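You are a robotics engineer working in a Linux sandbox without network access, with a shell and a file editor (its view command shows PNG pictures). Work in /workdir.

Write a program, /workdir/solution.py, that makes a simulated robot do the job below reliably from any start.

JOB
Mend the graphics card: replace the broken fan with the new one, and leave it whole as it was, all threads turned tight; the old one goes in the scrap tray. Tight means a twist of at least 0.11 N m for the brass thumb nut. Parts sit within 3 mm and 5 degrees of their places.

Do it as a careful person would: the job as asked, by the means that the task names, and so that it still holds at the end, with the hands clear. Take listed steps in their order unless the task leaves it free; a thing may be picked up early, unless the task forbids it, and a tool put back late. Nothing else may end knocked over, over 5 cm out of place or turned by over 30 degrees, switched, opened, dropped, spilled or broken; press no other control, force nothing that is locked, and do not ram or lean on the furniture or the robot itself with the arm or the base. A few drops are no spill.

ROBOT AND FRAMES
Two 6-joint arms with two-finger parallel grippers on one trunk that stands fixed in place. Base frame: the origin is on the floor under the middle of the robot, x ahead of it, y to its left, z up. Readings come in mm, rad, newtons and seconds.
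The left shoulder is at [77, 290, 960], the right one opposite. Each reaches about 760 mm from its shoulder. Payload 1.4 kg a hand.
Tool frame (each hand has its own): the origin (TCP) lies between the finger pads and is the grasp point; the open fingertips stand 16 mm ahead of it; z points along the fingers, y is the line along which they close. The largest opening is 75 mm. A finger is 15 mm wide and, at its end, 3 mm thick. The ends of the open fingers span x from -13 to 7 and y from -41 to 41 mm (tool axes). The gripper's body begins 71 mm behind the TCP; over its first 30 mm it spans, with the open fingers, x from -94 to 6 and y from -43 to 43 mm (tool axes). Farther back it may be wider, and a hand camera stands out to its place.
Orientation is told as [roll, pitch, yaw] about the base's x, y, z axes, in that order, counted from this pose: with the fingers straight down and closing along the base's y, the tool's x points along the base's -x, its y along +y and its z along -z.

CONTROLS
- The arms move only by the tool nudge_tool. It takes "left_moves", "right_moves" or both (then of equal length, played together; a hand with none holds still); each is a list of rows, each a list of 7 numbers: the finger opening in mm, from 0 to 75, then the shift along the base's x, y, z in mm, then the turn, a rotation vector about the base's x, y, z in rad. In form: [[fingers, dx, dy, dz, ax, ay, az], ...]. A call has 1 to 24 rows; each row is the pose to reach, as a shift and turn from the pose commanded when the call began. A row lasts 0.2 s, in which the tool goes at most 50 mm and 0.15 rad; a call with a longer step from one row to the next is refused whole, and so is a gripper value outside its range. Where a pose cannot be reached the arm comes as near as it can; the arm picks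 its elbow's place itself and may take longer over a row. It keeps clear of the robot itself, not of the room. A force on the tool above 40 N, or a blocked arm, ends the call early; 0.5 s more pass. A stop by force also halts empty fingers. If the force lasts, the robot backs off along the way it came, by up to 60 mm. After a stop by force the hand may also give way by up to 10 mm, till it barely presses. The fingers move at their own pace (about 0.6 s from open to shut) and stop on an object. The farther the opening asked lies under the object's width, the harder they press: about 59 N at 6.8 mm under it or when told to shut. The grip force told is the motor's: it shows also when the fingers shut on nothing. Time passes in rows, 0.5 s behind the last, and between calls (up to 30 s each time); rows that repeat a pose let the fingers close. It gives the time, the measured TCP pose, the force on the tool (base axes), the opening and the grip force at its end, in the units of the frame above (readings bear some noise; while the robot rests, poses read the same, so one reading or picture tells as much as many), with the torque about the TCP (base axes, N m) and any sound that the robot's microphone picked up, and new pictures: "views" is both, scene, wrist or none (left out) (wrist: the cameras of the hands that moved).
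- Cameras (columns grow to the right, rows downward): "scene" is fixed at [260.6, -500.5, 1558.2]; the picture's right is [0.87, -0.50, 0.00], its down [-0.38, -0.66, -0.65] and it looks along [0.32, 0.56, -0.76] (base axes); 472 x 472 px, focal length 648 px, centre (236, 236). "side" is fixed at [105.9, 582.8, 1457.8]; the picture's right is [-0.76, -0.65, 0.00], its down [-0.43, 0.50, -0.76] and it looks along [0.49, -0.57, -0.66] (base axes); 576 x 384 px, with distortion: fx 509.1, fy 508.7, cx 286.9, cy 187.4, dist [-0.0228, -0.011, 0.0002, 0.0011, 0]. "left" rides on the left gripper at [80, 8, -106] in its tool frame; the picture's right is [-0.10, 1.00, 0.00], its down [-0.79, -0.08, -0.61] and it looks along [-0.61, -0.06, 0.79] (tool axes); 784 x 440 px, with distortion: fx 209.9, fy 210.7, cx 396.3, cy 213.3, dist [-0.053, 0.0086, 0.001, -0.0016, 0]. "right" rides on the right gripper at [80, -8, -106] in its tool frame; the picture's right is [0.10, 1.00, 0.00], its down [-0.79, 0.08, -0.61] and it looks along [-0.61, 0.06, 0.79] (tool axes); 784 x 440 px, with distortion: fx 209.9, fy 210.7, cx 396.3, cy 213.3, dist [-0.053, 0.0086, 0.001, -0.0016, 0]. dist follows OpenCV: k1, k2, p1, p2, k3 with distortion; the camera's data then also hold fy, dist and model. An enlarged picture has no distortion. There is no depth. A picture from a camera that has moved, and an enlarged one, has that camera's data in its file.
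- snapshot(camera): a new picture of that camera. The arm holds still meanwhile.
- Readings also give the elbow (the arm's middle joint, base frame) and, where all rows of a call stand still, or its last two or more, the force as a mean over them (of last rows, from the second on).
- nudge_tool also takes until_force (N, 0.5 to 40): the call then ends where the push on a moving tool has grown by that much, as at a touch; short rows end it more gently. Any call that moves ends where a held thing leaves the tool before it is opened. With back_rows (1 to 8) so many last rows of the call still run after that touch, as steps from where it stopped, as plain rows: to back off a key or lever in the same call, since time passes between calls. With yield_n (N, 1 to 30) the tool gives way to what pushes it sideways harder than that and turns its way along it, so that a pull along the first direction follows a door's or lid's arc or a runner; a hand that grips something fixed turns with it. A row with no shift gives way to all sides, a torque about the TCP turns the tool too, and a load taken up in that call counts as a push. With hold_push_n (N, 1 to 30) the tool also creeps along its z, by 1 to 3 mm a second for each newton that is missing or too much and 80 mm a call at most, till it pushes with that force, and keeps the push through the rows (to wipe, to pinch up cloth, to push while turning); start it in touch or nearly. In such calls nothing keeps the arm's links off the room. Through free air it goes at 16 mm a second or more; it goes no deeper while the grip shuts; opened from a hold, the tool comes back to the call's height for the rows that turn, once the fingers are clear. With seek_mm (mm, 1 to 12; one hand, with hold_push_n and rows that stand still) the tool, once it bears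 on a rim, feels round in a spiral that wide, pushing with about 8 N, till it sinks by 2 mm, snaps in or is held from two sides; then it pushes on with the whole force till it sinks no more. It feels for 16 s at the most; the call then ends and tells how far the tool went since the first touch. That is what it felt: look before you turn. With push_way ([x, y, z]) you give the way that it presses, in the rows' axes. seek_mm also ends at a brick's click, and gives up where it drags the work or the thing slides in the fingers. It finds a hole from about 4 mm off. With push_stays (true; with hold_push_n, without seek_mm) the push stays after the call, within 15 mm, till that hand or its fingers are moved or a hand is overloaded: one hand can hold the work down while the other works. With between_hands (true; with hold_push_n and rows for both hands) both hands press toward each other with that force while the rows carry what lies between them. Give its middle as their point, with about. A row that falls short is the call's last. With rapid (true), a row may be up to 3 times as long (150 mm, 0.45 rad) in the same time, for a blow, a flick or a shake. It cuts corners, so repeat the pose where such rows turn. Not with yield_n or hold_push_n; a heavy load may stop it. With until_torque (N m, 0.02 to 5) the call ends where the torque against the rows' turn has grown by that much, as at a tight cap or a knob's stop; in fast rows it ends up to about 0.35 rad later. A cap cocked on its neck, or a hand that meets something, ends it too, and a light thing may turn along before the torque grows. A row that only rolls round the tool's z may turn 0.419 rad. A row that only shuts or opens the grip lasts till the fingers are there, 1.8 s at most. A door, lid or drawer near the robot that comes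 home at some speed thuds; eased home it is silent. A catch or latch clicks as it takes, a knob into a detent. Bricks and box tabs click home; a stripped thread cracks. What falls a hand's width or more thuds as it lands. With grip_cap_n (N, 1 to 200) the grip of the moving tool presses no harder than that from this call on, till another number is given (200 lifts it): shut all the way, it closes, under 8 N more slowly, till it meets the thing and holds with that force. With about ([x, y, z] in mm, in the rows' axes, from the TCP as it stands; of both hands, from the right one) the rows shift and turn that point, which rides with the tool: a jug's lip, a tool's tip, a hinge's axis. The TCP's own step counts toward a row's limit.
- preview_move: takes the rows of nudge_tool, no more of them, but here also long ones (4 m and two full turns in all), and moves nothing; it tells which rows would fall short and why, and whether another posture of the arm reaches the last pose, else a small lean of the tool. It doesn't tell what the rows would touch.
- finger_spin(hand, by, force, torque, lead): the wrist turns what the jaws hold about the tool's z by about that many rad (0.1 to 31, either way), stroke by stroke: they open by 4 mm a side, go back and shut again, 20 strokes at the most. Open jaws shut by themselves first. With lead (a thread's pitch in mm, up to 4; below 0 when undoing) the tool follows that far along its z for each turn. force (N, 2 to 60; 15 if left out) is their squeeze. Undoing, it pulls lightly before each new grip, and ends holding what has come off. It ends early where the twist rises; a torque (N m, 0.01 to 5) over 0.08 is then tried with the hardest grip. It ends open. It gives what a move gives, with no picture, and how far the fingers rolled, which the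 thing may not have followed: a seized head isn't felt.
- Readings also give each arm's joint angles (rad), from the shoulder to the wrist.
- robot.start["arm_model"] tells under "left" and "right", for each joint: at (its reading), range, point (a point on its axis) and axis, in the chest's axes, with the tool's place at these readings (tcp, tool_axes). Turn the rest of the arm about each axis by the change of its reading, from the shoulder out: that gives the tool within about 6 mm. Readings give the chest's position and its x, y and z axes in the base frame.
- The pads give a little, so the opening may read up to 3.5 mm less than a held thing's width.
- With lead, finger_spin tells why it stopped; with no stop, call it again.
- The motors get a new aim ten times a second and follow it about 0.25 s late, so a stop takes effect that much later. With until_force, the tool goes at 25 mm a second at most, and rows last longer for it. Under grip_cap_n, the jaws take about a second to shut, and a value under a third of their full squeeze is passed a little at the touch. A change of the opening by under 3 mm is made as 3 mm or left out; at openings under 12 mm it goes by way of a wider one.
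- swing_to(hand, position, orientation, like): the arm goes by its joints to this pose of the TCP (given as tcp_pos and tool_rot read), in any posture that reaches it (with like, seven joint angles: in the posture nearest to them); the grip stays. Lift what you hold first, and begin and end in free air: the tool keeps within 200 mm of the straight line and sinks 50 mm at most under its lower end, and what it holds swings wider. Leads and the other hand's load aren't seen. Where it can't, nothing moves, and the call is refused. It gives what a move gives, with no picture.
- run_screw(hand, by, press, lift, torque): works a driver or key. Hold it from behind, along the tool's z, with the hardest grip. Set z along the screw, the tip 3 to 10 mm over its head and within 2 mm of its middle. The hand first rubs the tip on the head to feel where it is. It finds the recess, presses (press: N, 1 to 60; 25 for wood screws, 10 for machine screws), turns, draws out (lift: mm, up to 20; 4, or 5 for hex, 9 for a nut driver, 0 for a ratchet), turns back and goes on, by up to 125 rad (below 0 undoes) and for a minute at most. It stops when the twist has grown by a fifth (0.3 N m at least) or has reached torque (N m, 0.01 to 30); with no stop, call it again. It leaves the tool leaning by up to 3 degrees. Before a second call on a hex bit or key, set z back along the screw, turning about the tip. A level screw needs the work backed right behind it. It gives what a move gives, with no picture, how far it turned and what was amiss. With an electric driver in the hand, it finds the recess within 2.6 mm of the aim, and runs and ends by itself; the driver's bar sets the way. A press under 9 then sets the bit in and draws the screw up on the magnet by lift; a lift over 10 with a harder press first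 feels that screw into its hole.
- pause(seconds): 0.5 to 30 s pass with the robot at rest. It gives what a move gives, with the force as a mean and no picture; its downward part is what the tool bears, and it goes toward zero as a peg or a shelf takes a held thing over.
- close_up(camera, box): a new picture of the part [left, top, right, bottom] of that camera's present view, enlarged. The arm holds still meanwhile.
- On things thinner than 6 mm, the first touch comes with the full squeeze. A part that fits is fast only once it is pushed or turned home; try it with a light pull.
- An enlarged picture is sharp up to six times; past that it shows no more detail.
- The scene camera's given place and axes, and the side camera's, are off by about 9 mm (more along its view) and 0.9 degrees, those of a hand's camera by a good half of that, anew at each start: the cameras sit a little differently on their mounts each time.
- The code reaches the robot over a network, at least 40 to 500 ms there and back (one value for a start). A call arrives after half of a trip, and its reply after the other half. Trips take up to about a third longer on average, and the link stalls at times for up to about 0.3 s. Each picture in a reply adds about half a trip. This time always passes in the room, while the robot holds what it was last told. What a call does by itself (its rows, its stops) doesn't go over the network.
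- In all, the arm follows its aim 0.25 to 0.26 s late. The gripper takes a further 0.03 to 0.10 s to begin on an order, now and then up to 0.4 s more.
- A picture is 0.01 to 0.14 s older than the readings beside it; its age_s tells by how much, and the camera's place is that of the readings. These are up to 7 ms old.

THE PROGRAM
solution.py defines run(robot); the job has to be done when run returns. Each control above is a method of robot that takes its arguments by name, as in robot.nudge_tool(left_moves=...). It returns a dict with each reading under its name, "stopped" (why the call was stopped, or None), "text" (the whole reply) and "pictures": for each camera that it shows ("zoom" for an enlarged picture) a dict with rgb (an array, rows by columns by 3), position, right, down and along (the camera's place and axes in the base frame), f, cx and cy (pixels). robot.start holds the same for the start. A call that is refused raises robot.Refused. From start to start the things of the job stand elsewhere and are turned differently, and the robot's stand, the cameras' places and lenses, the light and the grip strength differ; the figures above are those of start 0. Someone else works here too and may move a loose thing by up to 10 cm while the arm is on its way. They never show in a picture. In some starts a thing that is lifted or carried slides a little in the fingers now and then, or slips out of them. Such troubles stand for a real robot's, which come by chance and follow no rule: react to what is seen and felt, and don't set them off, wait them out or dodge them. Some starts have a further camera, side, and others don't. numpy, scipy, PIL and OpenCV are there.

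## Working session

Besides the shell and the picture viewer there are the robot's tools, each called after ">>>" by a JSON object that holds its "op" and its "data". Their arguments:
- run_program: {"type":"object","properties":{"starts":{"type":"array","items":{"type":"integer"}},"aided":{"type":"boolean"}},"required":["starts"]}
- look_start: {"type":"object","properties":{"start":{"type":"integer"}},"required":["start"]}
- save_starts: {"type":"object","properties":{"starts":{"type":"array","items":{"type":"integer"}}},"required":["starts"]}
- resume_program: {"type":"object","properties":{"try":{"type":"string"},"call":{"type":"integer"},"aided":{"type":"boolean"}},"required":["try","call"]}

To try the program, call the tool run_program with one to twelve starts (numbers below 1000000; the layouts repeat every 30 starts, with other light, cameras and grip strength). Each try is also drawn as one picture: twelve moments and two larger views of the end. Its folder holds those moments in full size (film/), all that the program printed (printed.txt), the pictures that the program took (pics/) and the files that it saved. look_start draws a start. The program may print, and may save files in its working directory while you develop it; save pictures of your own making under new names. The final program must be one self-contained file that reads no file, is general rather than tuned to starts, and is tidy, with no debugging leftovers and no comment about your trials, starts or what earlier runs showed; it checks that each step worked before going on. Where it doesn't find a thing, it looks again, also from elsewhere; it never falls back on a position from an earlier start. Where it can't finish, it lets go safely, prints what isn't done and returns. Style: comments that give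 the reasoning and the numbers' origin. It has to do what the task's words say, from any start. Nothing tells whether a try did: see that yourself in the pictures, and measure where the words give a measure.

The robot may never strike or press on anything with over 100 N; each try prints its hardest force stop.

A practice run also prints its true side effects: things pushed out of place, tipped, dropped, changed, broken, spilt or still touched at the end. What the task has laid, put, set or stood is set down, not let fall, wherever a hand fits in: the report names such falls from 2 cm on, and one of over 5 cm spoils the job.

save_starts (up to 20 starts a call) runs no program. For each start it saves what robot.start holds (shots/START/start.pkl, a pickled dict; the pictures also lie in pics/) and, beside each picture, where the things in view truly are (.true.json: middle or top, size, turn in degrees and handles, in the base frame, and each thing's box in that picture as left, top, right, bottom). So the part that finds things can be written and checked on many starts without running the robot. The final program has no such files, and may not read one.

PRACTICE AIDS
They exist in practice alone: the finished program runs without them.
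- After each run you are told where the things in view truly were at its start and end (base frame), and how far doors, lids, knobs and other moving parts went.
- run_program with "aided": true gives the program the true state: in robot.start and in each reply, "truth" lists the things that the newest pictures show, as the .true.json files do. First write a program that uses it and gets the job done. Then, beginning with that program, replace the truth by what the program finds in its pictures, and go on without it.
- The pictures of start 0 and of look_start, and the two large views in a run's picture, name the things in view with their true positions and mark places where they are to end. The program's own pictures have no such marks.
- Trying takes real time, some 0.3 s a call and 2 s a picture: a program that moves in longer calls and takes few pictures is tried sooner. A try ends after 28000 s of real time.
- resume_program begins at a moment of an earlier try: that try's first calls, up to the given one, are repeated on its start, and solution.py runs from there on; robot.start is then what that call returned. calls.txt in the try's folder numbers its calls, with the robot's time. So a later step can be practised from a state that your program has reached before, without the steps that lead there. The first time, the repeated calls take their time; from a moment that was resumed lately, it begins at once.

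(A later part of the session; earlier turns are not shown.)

```bash
cd /workdir && cat src/10_vision.py
```

```text
# ---------------------------------------------------------------- fitting outlines to pictures

class View:
    """A picture with its camera, and a mask of what is known to be hidden in it."""

    def __init__(self, picture):
        self.rgb = picture["rgb"]
        self.image = cv2.GaussianBlur(self.rgb.astype(np.float32), (0, 0), 0.7)
        self.height, self.width = self.rgb.shape[:2]
        self.focal = np.array([picture["f"], picture.get("fy", picture["f"])])
        self.centre = np.array([picture["cx"], picture["cy"]]) - 0.5  # counted from pixel middles
        self.distortion = picture.get("dist")
        u, _, v = np.linalg.svd(np.c_[picture["right"], picture["down"], picture["along"]])
        self.pose = frame(u @ v, picture["position"])
        self.hidden = np.zeros((self.height, self.width), np.float32)

    def project(self, points):
        """Pixels of points given in the camera's frame."""
        flat = points[..., :2] / np.maximum(points[..., 2:], 1e-3)
        if self.distortion is not None:
            k1, k2, p1, p2, k3 = self.distortion
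            x, y = flat[..., 0], flat[..., 1]
            r = np.minimum(x * x + y * y, 6)  # the lens model holds only about as far as the picture
            gain = 1 + r * (k1 + r * (k2 + r * k3))
            flat = np.stack([x * gain + 2 * p1 * x * y + p2 * (r + 2 * x * x),
                             y * gain + p1 * (r + 2 * y * y) + 2 * p2 * x * y], -1)
        return flat * self.focal + self.centre

    def sample(self, spots, image):
        grid = spots.reshape(len(spots), -1, 2).astype(np.float32)
        values = cv2.remap(image, grid, None, cv2.INTER_LINEAR, borderMode=cv2.BORDER_REPLICATE)
        return values.reshape(spots.shape[:-1] + image.shape[2:])

    def shows(self, points):
        """Which points (camera frame) lie in the picture and are not hidden."""
        spots = self.project(points)
        inside = (spots > 3).all(-1) & (spots < [self.width - 4, self.height - 4]).all(-1)
        return inside & (points[..., 2] > 20) & (self.sample(spots[..., None, :], self.hidden)[..., 0] < 0.5)

    def area(self, outline, convex=False):
        """The pixels inside an outline (camera frame), or inside the hull of these points."""
        spots = np.clip(self.project(outline), -2e4, 2e4).round().astype(np.int32)
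        return cv2.fillPoly(np.zeros_like(self.hidden), [cv2.convexHull(spots) if convex else spots], 1.0)

    def without(self, area):
        """This view with an area hidden, and the 3 pixels round it that its blur reaches."""
        view = copy.copy(self)
        view.hidden = np.maximum(self.hidden, cv2.dilate(area, np.ones((7, 7))))
        return view


class Edges:
    """Points on a thing's edges: each with its tangent, the way from the edge's bright side to
    its dark side, and the mix of colour channels in which that is so."""

    def __init__(self, points, tangents, darker, colour):
        self.points = np.array(points, float)
        self.tangents, self.darker, self.colour = (
            np.broadcast_to(np.array(a, float), self.points.shape) for a in (tangents, darker, colour))

    def parts(self):
        return self.points, self.tangents, self.darker, self.colour

    def __add__(self, other):
        return Edges(*(np.r_[a, b] for a, b in zip(self.parts(), other.parts())))

    def __getitem__(self, which):
        return Edges(*(a[which] for a in self.parts()))

    def moved(self, pose):
        turn = pose[:3, :3].T
        return Edges(apply(pose, self.points), self.tangents @ turn, self.darker @ turn, self.colour)

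    def in_picture(self, view):
        """Pixels of these edges (camera frame) and their normals, bright to dark."""
        spots = view.project(self.points)
        along = view.project(self.points + 0.1 * self.tangents) - spots
        normals = np.c_[-along[:, 1], along[:, 0]] / (np.linalg.norm(along, axis=1)[:, None] + 1e-12)
        side = np.sum(normals * (view.project(self.points + 0.1 * self.darker) - spots), 1)
        return spots, normals * np.where(side < 0, -1, 1)[:, None]


def joined(edges):
    edges = list(edges)
    return sum(edges[1:], edges[0])


def segment(a, b, darker, colour, spacing=2.0):
    a, b = np.array(a, float), np.array(b, float)
    length = np.linalg.norm(b - a)
    count = max(1, round(length / spacing))
    return Edges(a + np.outer((np.arange(count) + 0.5) / count, b - a), (b - a) / length, darker, colour)


def ring(centre, radius, outward, colour, count, towards=0.0, half=np.pi):
    """A level circle, or the arc round one heading; outward is 1 where its outside is the
    darker side, else -1."""
    angles = towards + half * ((2 * np.arange(count) + 1) / count - 1)
    radial = np.c_[np.cos(angles), np.sin(angles), 0 * angles]
    return Edges(centre + radius * radial, np.cross([0, 0, 1], radial), outward * radial, colour)


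def box_sides(eye, a, b, corner, outward, colour, spacing=2.0):
    """The straight parts of a box's top rim (half sides a and b): those whose wall is turned
    away from the eye, and those whose wall faces it."""
    rim = joined(segment([corner - a, s * b, 0], [a - corner, s * b, 0], [0, s, 0], colour, spacing)
                 + segment([s * a, corner - b, 0], [s * a, b - corner, 0], [s, 0, 0], colour, spacing)
                 for s in (1, -1))
    facing = np.sum((eye - rim.points) * rim.darker, 1) > 0
    rim.darker = outward * rim.darker
    return rim[~facing], rim[facing]


def blocked(eye, points, low, high):
    """Which points a box hides from the eye."""
    way = np.where(abs(eye - points) < 1e-9, 1e-9, eye - points)
    a, b = (low - points) / way, (high - points) / way
    return np.maximum(np.minimum(a, b).max(1), 0) < np.minimum(np.maximum(a, b).min(1), 1)


def match_edges(view, edges, reach):
    """Search reach pixels to both sides of each edge point (camera frame) for a step of the
    right sense. Gives the normals, the places found, and which were found and are in view."""
    spots, normals = edges.in_picture(view)
    offsets = np.arange(-reach - 1, reach + 1.01, 0.5)
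    probes = spots[:, None] + offsets[:, None] * normals[:, None]
    along = normals[:, None, ::-1] * [1, -1]
    profile = sum(view.sample(probes + k * along, view.image) for k in (-1.5, 0, 1.5)) / 3
    profile = np.einsum("nsc,nc->ns", profile, edges.colour)
    drop, offsets = profile[:, :-2] - profile[:, 2:], offsets[1:-1]
    middle = drop[:, 1:-1]
    score = np.sqrt(np.maximum(middle, 0)) * np.exp(-0.5 * (offsets[1:-1] / reach) ** 2)
    score *= (middle >= drop[:, :-2]) & (middle > drop[:, 2:])
    peak = score.argmax(1) + 1
    a, b, c = (drop[np.arange(len(peak)), peak + k] for k in (-1, 0, 1))
    offset = offsets[peak] + 0.5 * np.clip(0.5 * (a - c) / np.minimum(a - 2 * b + c, -1e-6), -1, 1)
    found = spots + offset[:, None] * normals
    shown = view.shows(edges.points)
    # Under 3 grey levels a pixel, a step is not told from the cameras' grain.
    good = shown & (score.max(1) > 0) & (b > 3) & (view.sample(found[:, None], view.hidden)[:, 0] < 0.5)
    return normals, found, good, shown


class Fit:
    """A thing's pose in the camera's frame, refined on the edges that model(eye) gives for an
    eye at that place in the thing's frame. spread is how far the prior may be off."""

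    def __init__(self, view, model, pose, spread, reaches, prior=None):
        prior = pose if prior is None else prior
        belief = np.diag(1 / np.array(spread, float) ** 2)
        for reach in reaches:
            edges = model(inv(pose)[:3, 3])
            normals, found, good, shown = match_edges(view, edges.moved(pose), reach)

            def misses(step):
                return np.sum((view.project(apply(pose @ twist(step), edges.points)) - found) * normals, 1)

            for share in (1.0, 0.7, 0.5, 0.4):  # Tukey weights, ever narrower
                miss, slopes = jacobian(misses, [0.01] * 3 + [1e-4] * 3)
                width = max(1.0, reach * share)
                weights = good * np.maximum(0, 1 - (miss / width) ** 2) ** 2 / (0.5 * width) ** 2
                sureness = slopes.T @ (slopes * weights[:, None]) + belief
                pull = slopes.T @ (weights * miss) + belief @ untwist(inv(prior) @ pose)
                pose = pose @ twist(-np.linalg.solve(sureness, pull))
        self.pose, self.edges, self.shown = pose, edges, shown
        self.agreed = good & (abs(misses(np.zeros(6))) < 1.0)
        self.count = self.agreed.sum()
        self.share = self.count / max(1, shown.sum())
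        self.doubt = np.sqrt(np.diag(np.linalg.inv(sureness)))


def search(view, model, guesses, spread, span, step, keep=3):
    """The best fit within span of any of these poses (camera frame).

    Each guess is slid over a grid in its own plane; the few places where the blurred picture's
    gradients suit its edges best are then refined."""
    pixels = step * view.focal[0] / np.linalg.norm(guesses[0][:3, 3])
    blur = max(1.0, 0.6 * pixels)
    soft = cv2.GaussianBlur(view.image, (0, 0), blur)
    usable = np.pad(1 - view.hidden[1:-1, 1:-1], 1)[..., None] * np.float32(blur / 8)
    slopes = [cv2.Sobel(soft, -1, 1 - k, k) * usable for k in (0, 1)]
    ticks = np.arange(-span, span + 0.01, step)
    shifts = np.array([[x, y, 0] for x in ticks for y in ticks])
    peaks = []
    for guess in guesses:
        edges = model(inv(guess)[:3, 3])
        edges = edges[::max(1, len(edges.points) // 100)].moved(guess)
        normals = edges.in_picture(view)[1]
        spots = view.project(edges.points + (shifts @ guess[:3, :3].T)[:, None])
        drop = -sum(np.einsum("snc,nc->sn", view.sample(spots, slopes[k]), normals[:, k, None] * edges.colour)
                    for k in (0, 1))
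        scores = np.tanh(drop / 8).mean(1).reshape(len(ticks), -1).astype(np.float32)
        for k in np.flatnonzero(scores >= cv2.dilate(scores, np.ones((5, 5)))):
            peaks.append((scores.flat[k], guess @ at(*shifts[k])))
    peaks.sort(key=lambda peak: -peak[0])
    reaches = [max(2, k * pixels) for k in (2.0, 1.3, 0.8, 0.4, 0, 0)]
    return max((Fit(view, model, pose, spread, reaches) for _, pose in peaks[:keep]), key=lambda fit: fit.count)


RED, BLUE, GREY = (1, 0, 0), (0, 0, 1), (1 / 3, 1 / 3, 1 / 3)

# A finger's outline as its camera sees it, in the tool's frame with y counted from the pad:
# down the outer edge, over the tip and back up the pad's far edge. Triangulated from pictures at
# several openings; the tip is 11 mm wide and 16 mm ahead of the TCP.
FINGER = np.array([[5.6, 19.4, -39.6], [5.5, 7.64, -11.3], [5.33, 3.08, 15.0], [5.8, 1.9, 15.68],
                   [5.2, 0, 16], [-5.47, 0, 16], [-18.14, 0, 2.2], [-34.33, 1.1, -15.6]])


def finger_outlines(gap):
    whole = np.r_[[[6, 38, -105], [6, 38, -70], [6, 26, -50]], FINGER, [[-90, 2, -71], [-90, 0, -110]]]
    body = np.array([[-90, -90, -71], [-90, 90, -71], [6, 90, -71], [6, 90, -110], [6, -90, -110], [6, -90, -71]])
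    return [whole * [1, s, 1] + [0, s * gap / 2, 0] for s in (1, -1)] + [body]


def finger_edges(gap):
    edges = []
    for s in (1, -1):
        points = FINGER * [1, s, 1] + [0, s * gap / 2, 0]
        for i, darker in ((0, -s), (1, -s), (4, s), (5, s), (6, s)):
            edges.append(segment(points[i], points[i + 1], [0, darker, 0], GREY, 1.7)[1:-1])
        edges.append(Edges([points[3]] * 4, [0, 1, 0], [0, 0, -1], GREY))
    return joined(edges)
```

```bash
cd /workdir && cat src/15_things.py
```

```text
# ---------------------------------------------------------------- the things
# A thing's frame lies in the middle of its top, z up. The card's frame is that of its shroud,
# with x from the bracket towards the broken fan. The sizes were measured by fitting each
# outline to close-ups from several sides, and hold to about 0.1 mm.

TABLE = 740.0    # nominal; what it is off by goes into each arm's calibration
STUD_X, STUD_TOP = 67.0, 8.5
FAN_X, FAN_Z, PEG_TOP = 27.95, -3.2, -6.0


class Thing:
    period = 2 * np.pi     # the turn after which it looks the same
    mark = (0, 0, 0)       # the middle of its tell-tale colour
    patch = 40             # how wide that colour spreads
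    least_share = 0.7      # of its edges in view, so many have to be found

    def __init__(self, name):
        self.name = name
        self.pose = None      # where it was last seen
        self.seat = None      # its place in the card's frame, if it belongs to the card
        self.fitted = False   # whether it sits there
        self.arm = None       # the arm that holds it,
        self.in_hand = None   # and its pose in that tool's frame

    @property
    def height(self):
        return -self.low[2]

    def lying(self, x, y, yaw):
        return at(x, y, TABLE + self.height, yaw)

    def body(self, margin=0):
        return corners(np.subtract(self.low, margin), np.add(self.high, margin))

    def covers(self, view, pose):
        """The pixels that it takes up at this pose (camera frame)."""
        return view.area(apply(pose, self.body()), convex=True)

    def recognised(self, fit):
        return fit.share >= self.least_share and fit.count >= 0.25 * len(fit.edges.points)


def fan_face(label=True):
    face = joined(ring([x, y, 0], 2.3, -1, GREY, 10) for x in (-20, 20) for y in (-20, 20))
    return face + ring([0, 0, 0], 23.47, -1, RED if label else GREY, 48) + FAN_LABEL[:32 * label]


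FAN_LABEL = ring([0, 0, -0.55], 7.18, 1, RED, 32)  # white on the blue hub


class Fan(Thing):
    low, high, period = (-25, -25, -10), (25, 25, 0), np.pi / 2
    face = fan_face()

    def edges(self, eye):
        """The face and, where it lies on a plain ground, the dark frame's outline."""
        if self.arm or self.fitted:
            return self.face
        far, near = box_sides(eye, 25, 25, 4, -1, RED, 3.0)
        return self.face + far + near.moved(at(z=-9.7))

    @staticmethod
    def tint(red, green, blue):
        return blue - red > 0.6  # logarithms: blades at least 1.8 times as blue as red, the mat 1.3


class BrokenFan(Fan):
    face = fan_face(label=False)
    least_share = 0.6

    @staticmethod
    def tint(red, green, blue):
        return (red - blue > 0.2) & (red - green < 0.4) & (green - blue < 0.6)


class Shroud(Thing):
    low, high, period, patch = (-79, -29.5, -19), (79, 29.5, 0), np.pi, 110
    holes = [ring([x, 0, 0], 22.5, -1, RED, 64) for x in (-28, 28)]

    def edges(self, eye):
        # Where a wall faces the eye, the rim is white on white.
        return box_sides(eye, 79, 29.5, 5, 1, RED)[0] + joined(self.holes)

    def covers(self, view, pose):
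        area = super().covers(view, pose)
        for hole in self.holes:
            top, under = (view.area(apply(pose @ at(z=z), hole.points)) for z in (0, -2.5))
            area *= 1 - top * under
        return area

    @staticmethod
    def tint(red, green, blue):
        return green > np.median(green[green > 0]) + 0.3


class Nut(Thing):
    low, high, patch = (-8, -8, -16), (8, 8, 0), 16

    def edges(self, eye):
        """Its outline; brass has next to no blue in it. The knurls' mean radius is 7.9 mm and
        the plain collar's 7.6 mm."""
        towards = np.arctan2(eye[1], eye[0])
        half = np.arccos(min(1, 7.8 / np.hypot(eye[0], eye[1])))
        edges = (ring([0, 0, -15.56], 7.6, -1, BLUE, 30, towards, half)
                 + ring([0, 0, -1.2], 7.9, -1, BLUE, 30, towards + np.pi, np.pi - half))
        for angle in (towards - half, towards + half):
            out = np.array([np.cos(angle), np.sin(angle), 0])
            edges += segment(7.6 * out - [0, 0, 15], 7.6 * out - [0, 0, 10], -out, BLUE, 1.5)
            edges += segment(7.9 * out - [0, 0, 8], 7.9 * out - [0, 0, 2], -out, BLUE, 1.5)
        return edges

    @staticmethod
    def tint(red, green, blue):
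        return (green - blue > 0.7) & (red - green < 0.6)


class Tray(Thing):
    low, high, period, patch = (-60, -55, -26), (60, 55, 0), np.pi, 100
    floor = -22
    least_share = 0.6

    def edges(self, eye):
        far, near = box_sides(eye, 60, 55, 12, -1, (-1, 1, 0), 3.0)
        return far + near.moved(at(z=-25))

    @staticmethod
    def tint(red, green, blue):
        return red - green > 0.55


def card_board():
    """The green board and its gold contacts, told from the mat by hue, since they mirror the
    lamps and may be darker or brighter than it."""
    z, green, gold = -27.9, (0, -1, 1), (-1, 0, 1)
    return joined([segment([-95, 36.1, z], [80, 36.1, z], [0, -1, 0], green, 4),
                   segment([31, -33.1, z], [80, -33.1, z], [0, 1, 0], green, 4),
                   segment([-95, -33.1, z], [-61, -33.1, z], [0, 1, 0], green, 4),
                   segment([82.25, -31, z], [82.25, 34, z], [-1, 0, 0], green, 3),
                   segment([-43, -35.5, z], [27, -35.5, z], [0, 1, 0], RED, 3),
                   segment([-43, -40.65, z], [27, -40.65, z], [0, 1, 0], gold, 3),
                   segment([-57.6, -36.5, z], [-57.6, -40, z], [1, 0, 0], gold, 1),
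                   segment([27.0, -36.5, z], [27.0, -40, z], [-1, 0, 0], gold, 1)])


def card_metal():
    """The ends of the heat sink's 18 fins and the three sockets behind the bracket."""
    fins = [Edges([[s * 76.2, y, -13] for y in np.linspace(-25.85, 25.85, 18)], [0, 1, 0], [s, 0, 0], RED)
            for s in (1, -1)]
    sockets = [segment([-88.2, y - 6, -21.2], [-88.2, y + 6, -21.2], [1, 0, 0], RED)
               + joined(segment([-97, y + 8 * s, -21.2], [-89, y + 8 * s, -21.2], [0, s, 0], RED) for s in (1, -1))
               for y in (-20.2, 1.9, 23.95)]
    return joined(fins + sockets)


class Card(Thing):
    low, high = (-102, -46, -32), (84, 40, STUD_TOP)
    mark, tint = (-FAN_X, 0, FAN_Z), staticmethod(Fan.tint)
    board, metal = card_board(), card_metal()

    def __init__(self):
        super().__init__("card")
        self.shroud, self.old_fan, self.new_fan = Shroud("shroud"), BrokenFan("broken fan"), Fan("new fan")
        self.nuts = [Nut("thumb nut at the card's end"), Nut("thumb nut by the bracket")]
        self.parts = [self.shroud, self.old_fan, self.new_fan, *self.nuts]
        seats = [at(), at(FAN_X, 0, FAN_Z), at(FAN_X, 0, FAN_Z), at(STUD_X, 0, 16), at(-STUD_X, 0, 16)]
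        for part, seat in zip(self.parts, seats):
            part.seat, part.fitted = seat, part is not self.new_fan

    def edges(self, eye):
        good_fan = at(*self.mark)
        if self.shroud.fitted:
            seen = ~blocked(eye, self.board.points, Shroud.low, Shroud.high)
            return self.shroud.edges(eye) + self.board[seen] + FAN_LABEL.moved(good_fan)
        base = self.board + self.metal
        hidden = (blocked(eye, base.points, (-75, -26, -28), (75, 26, -13.2))
                  | blocked(eye, base.points, (-53, -25, -13), (53, 25, FAN_Z)))
        faces = [fan.face.moved(fan.seat) for fan in (self.old_fan, self.new_fan) if fan.fitted]
        return joined([base[~hidden], Fan.face.moved(good_fan), *faces])
```

```bash
cd /workdir && cat src/20_arm.py
```

```text
# ---------------------------------------------------------------- the arms

class Trouble(Exception):
    """A step that could not be done."""


class Link:
    """The robot and its newest readings."""

    def __init__(self, robot):
        self.robot, self.readings = robot, robot.start

    def call(self, name, **arguments):
        try:
            reply = getattr(self.robot, name)(**arguments)
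        except self.robot.Refused as why:
            raise Trouble(f"{name} was refused: {why}")
        if "left_tcp_pos" in reply:
            self.readings = reply
        return reply


class Chain:
    """The kinematics that robot.start tells for one arm."""
    JOINTS = [0, 1, 3, 4, 5, 6]  # the third of the seven listed joints does not move

    def __init__(self, model, chest):
        self.zero = np.array(model["at"])[self.JOINTS]
        self.limits = np.array(model["range"])[self.JOINTS]
        self.points = np.array(model["point"])[self.JOINTS] + chest
        axes = np.array(model["axis"])[self.JOINTS]
        self.axes = axes / np.linalg.norm(axes, axis=1)[:, None]
        u, _, v = np.linalg.svd(np.array(model["tool_axes"]).T)
        self.tool = frame(u @ v, np.array(model["tcp"]) + chest)
        self.foot = self.points[0, :2]

    def forward(self, q, slopes=False):
        pose, axes, points = np.eye(4), [], []
        for axis, point, angle in zip(self.axes, self.points, q - self.zero):
            axes.append(pose[:3, :3] @ axis)
            points.append(apply(pose, point))
            turn = rot(axis * angle)
            pose = pose @ frame(turn, point - turn @ point)
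        pose = pose @ self.tool
        if not slopes:
            return pose
        return pose, np.r_[np.cross(axes, pose[:3, 3] - points).T, np.transpose(axes)]

    def inverse(self, goal, q):
        """Joint angles for a pose, and by how much they miss it (1 rad counts as 300 mm)."""
        weights = np.array([1, 1, 1, 300, 300, 300.0])
        for _ in range(40):
            pose, slopes = self.forward(q, True)
            miss = gap_between(goal, pose) * weights
            if np.linalg.norm(miss) < 0.01:
                break
            slopes *= weights[:, None]
            step = np.linalg.solve(slopes.T @ slopes + 50 * np.eye(6), slopes.T @ miss)
            moved = np.clip(q + step * min(1, 0.4 / abs(step).max()), *self.limits.T)
            if abs(moved - q).max() < 1e-6:
                break
            q = moved
        return q, np.linalg.norm(miss)


class Arm:
    """One arm, driven by where its fingers truly are rather than by where they are read."""

    # How far each joint trails its command before friction lets it go, and the play between its
    # motor and its link (half widths, measured with small steps in free air).
    DEAD_BAND = np.array([0.32, 1.24, 0.66, 0.6, 0.72, 0.76]) * DEG
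    BIAS = np.array([0.08, -0.1, -0.04, 0.04, 0.02, 0.02]) * DEG
    PLAY = np.array([0.16, 0.03, 0.05, 0.19, 0.16, 0.17]) * DEG

    # Spread of the unknown errors: six joint offsets, the shoulder's height, the hand's seat on
    # the wrist (six), and last the x, y and heading of the thing that is being looked at.
    SPREAD = np.r_[[1.5 * DEG] * 6, 6, [0.8] * 3, [0.3 * DEG] * 3, 100, 100, 1]

    def __init__(self, link, side):
        self.link, self.side = link, side
        start = link.robot.start
        self.chain = Chain(start["arm_model"][side], start["chest position"])
        self.wide = View(start["pictures"][side])
        self.camera = self.camera_as_told = inv(self.read_pose()) @ self.wide.pose
        self.errors, self.doubt, self.landmark = np.zeros(16), np.diag(self.SPREAD ** 2), None
        self.lead = np.zeros(6)   # command minus reading, per joint
        self.play = np.zeros(6)   # reading minus link, per joint
        self.q = self.read_joints()
        self.opening = self.reading("finger_gap")

    # ---- where it is

    def reading(self, name):
        return self.link.readings[f"{self.side}_{name}"]

    def read_pose(self):
        roll, pitch, yaw = self.reading("tool_rot")
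        turn = rot([0, 0, yaw]) @ rot([0, pitch, 0]) @ rot([roll, 0, 0])
        return frame(turn, self.reading("tcp_pos")) @ DOWN

    def read_joints(self):
        # The pose is told more finely than the joint angles are.
        told = np.array(self.reading("joint angles"))[Chain.JOINTS]
        return self.chain.inverse(self.read_pose(), told)[0]

    def pose_with(self, errors):
        bent = self.chain.forward(self.q - self.play + errors[:6])
        return at(z=errors[6]) @ bent @ twist(errors[7:13])

    @property
    def pose(self):
        return self.pose_with(self.errors)

    @property
    def gap(self):
        return self.reading("finger_gap")

    def joints_for(self, pose, near):
        """The readings (without play) at which the tool truly has this pose, and the miss."""
        bent = at(z=-self.errors[6]) @ pose @ inv(twist(self.errors[7:13]))
        q, miss = self.chain.inverse(bent, near + self.errors[:6])
        return q - self.errors[:6], miss

    def learn(self, thing, seen, doubt, height):
        """Kalman update of the arm's errors from the sight of a thing that lies flat.

        Its height and level are known; its place counts too while it is the same, untouched
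        thing as at the last update."""
        def misfit(step):
            errors = self.errors + step
            lies = at(errors[13], errors[14], height, errors[15])
            return untwist(inv(lies) @ self.pose_with(errors) @ self.camera @ seen)

        noise = np.diag(np.r_[[0.7] * 3, [0.25 * DEG] * 3] ** 2 + (3 * doubt) ** 2)
        for fresh in (self.landmark is not thing, True):
            if fresh:
                pose = self.pose @ self.camera @ seen
                self.errors[13:] = pose[0, 3], pose[1, 3], yaw_of(pose)
                self.doubt[13:], self.doubt[:, 13:] = 0, 0
                self.doubt[13:, 13:] = np.diag(self.SPREAD[13:] ** 2)
            miss, slopes = jacobian(misfit, self.SPREAD * 1e-4)
            weight = np.linalg.inv(slopes @ self.doubt @ slopes.T + noise)
            if miss @ weight @ miss < 30:  # beyond that it has moved, or is not lying flat
                gain = self.doubt @ slopes.T @ weight
                self.errors -= gain @ miss
                self.doubt -= gain @ slopes @ self.doubt
                self.doubt[:6, :6] += np.eye(6) * (0.02 * DEG) ** 2  # sag changes with posture
                self.landmark = thing
                return
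        self.landmark = None

    # ---- moving

    def send(self, aims, leads, **options):
        """One call: a row for each set of joint aims, each commanded that much further."""
        last, rows = self.q + self.lead, []
        origin = self.chain.forward(last)
        for command in np.add(aims, leads):
            step = gap_between(self.chain.forward(command), self.chain.forward(last))
            count = int(max(np.linalg.norm(step[:3]) / 47, np.linalg.norm(step[3:]) / 0.145)) + 1
            for q in np.linspace(last, command, count + 1)[1:]:  # a row: 50 mm and 0.15 rad at most
                rows.append([float(self.opening), *gap_between(self.chain.forward(q), origin).tolist()])
            last = command
        reply = self.link.call("nudge_tool", **{f"{self.side}_moves": rows}, **options)
        before, self.q = self.q, self.read_joints()
        passed = [before] + ([] if reply["stopped"] else list(aims[:-1])) + [self.q]
        for step in np.diff(passed, axis=0):
            self.play = np.clip(self.play + step, -self.PLAY, self.PLAY)
        self.lead = np.zeros(6) if reply["stopped"] else aims[-1] + leads[-1] - self.q
        return reply

    def follow(self, poses, **options):
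        """Go through these true poses, each joint led by its dead band in the way that it goes."""
        q, aims, leads = self.q - self.play, [], []
        way = np.clip(self.lead / self.DEAD_BAND, -1, 1)
        for pose in poses:
            aim, miss = self.joints_for(pose, q)
            if miss > 5:
                raise Trouble(f"the {self.side} arm cannot reach {pose[:3, 3].round()}")
            way = np.clip(way + (aim - q) / (0.1 * DEG), -1, 1)
            q = aim
            aims.append(aim + way * self.PLAY)
            leads.append(way * self.DEAD_BAND + self.BIAS)
        if len(aims) > 1:  # two more rows let the joints come to rest before they are read
            aims, leads = aims + aims[-1:] * 2, leads + leads[-1:] * 2
        for first in range(0, len(aims), 21):
            reply = self.send(aims[first:first + 21], leads[first:first + 21], **options)
            if reply["stopped"]:
                break
        return reply

    def line(self, goal, start=None, step=25.0):
        """Poses on the straight way to goal; the wrist turns round by the side it can."""
        start = self.pose if start is None else start
        headings = [self.heading(start), self.heading(goal)]
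        leans = [rot([0, 0, -h]) @ p[:3, :3] for h, p in zip(headings, (start, goal))]
        lean, shift = rotvec(leans[1] @ leans[0].T), goal[:3, 3] - start[:3, 3]
        turn = headings[1] - headings[0]
        count = int(max(np.linalg.norm(shift) / step, np.hypot(np.linalg.norm(lean), turn) / 0.1)) + 1
        return [frame(rot([0, 0, headings[0] + s * turn]) @ rot(s * lean) @ leans[0],
                      start[:3, 3] + s * shift) for s in np.arange(1, count + 1) / count]

    def bearing(self, place):
        return np.arctan2(place[1] - self.chain.foot[1], place[0] - self.chain.foot[0])

    def heading(self, pose):
        """The tool's yaw, counted so that it lies within half a turn of the arm's bearing."""
        bearing = self.bearing(pose[:3, 3])
        return bearing + wrap(np.arctan2(-pose[0, 1], pose[1, 1]) - bearing)

    def move(self, goal, step=25.0, **options):
        return self.follow(self.line(goal, step=step), **options)

    def settle(self, goal, slack, point=(0, 0, 0), tries=10):
        """Bring a point of the tool within slack (sideways, height, tilt, heading) of its goal.

        A joint that moves lands with a scatter of about 0.15 degrees, so each try moves as few
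        joints as will do and leaves the rest stuck in the middle of their dead bands."""
        weights = 1 / np.array(slack)[[0, 0, 1, 2, 2, 3]]
        choices = [np.array(c) for c in itertools.product((False, True), repeat=6) if any(c)]
        for left in range(tries, -1, -1):
            pose = self.pose
            miss = gap_between(goal @ at(*point), pose @ at(*point)) * weights
            if abs(miss).max() < 1 or not left:
                return abs(miss).max() < 1
            slopes = self.chain.forward(self.q, True)[1]
            slopes[:3] += np.cross(slopes[3:].T, pose[:3, :3] @ point).T
            slopes *= weights[:, None]
            best, step = np.inf, None
            for moved in choices:
                part = np.linalg.lstsq(slopes[:, moved], miss, rcond=None)[0]
                cost = (np.sum((miss - slopes[:, moved] @ part) ** 2)
                        + np.sum((slopes[:, moved] * 0.07 * DEG) ** 2))
                if cost < best:
                    best, step = cost, np.zeros(6)
                    step[moved] = part
            way = np.sign(step)
            step *= min(1, 2.5 * DEG / abs(step).max())
            aim = self.q + step + abs(way) * (way * self.PLAY - self.play)
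            self.send([aim], [self.BIAS + way * np.maximum(0.9 * self.DEAD_BAND, way * (self.lead - self.BIAS))])

    def relax(self):
        """Put the command in the middle of the dead bands, so that the arm pushes no way."""
        return self.send([self.q], [self.BIAS])

    def fingers(self, opening, **options):
        self.opening = opening
        return self.send([self.q], [self.lead], **options)

    # ---- looking

    def close_up(self, points):
        """An enlarged picture that holds these points (base frame)."""
        size = np.array([self.wide.width, self.wide.height])
        spots = self.wide.project(apply(inv(self.pose @ self.camera), points))
        low, high = np.clip(spots.min(0), 0, size - 40), np.clip(spots.max(0), 40, size)
        box = [int(v) for v in (*low, *np.maximum(high, low + 20))]
        view = View(self.link.call("close_up", camera=self.side, box=box)["pictures"]["zoom"])
        view.pose = self.pose @ self.camera
        view.hide(finger_outlines(self.gap), inv(self.camera))
        return view
```

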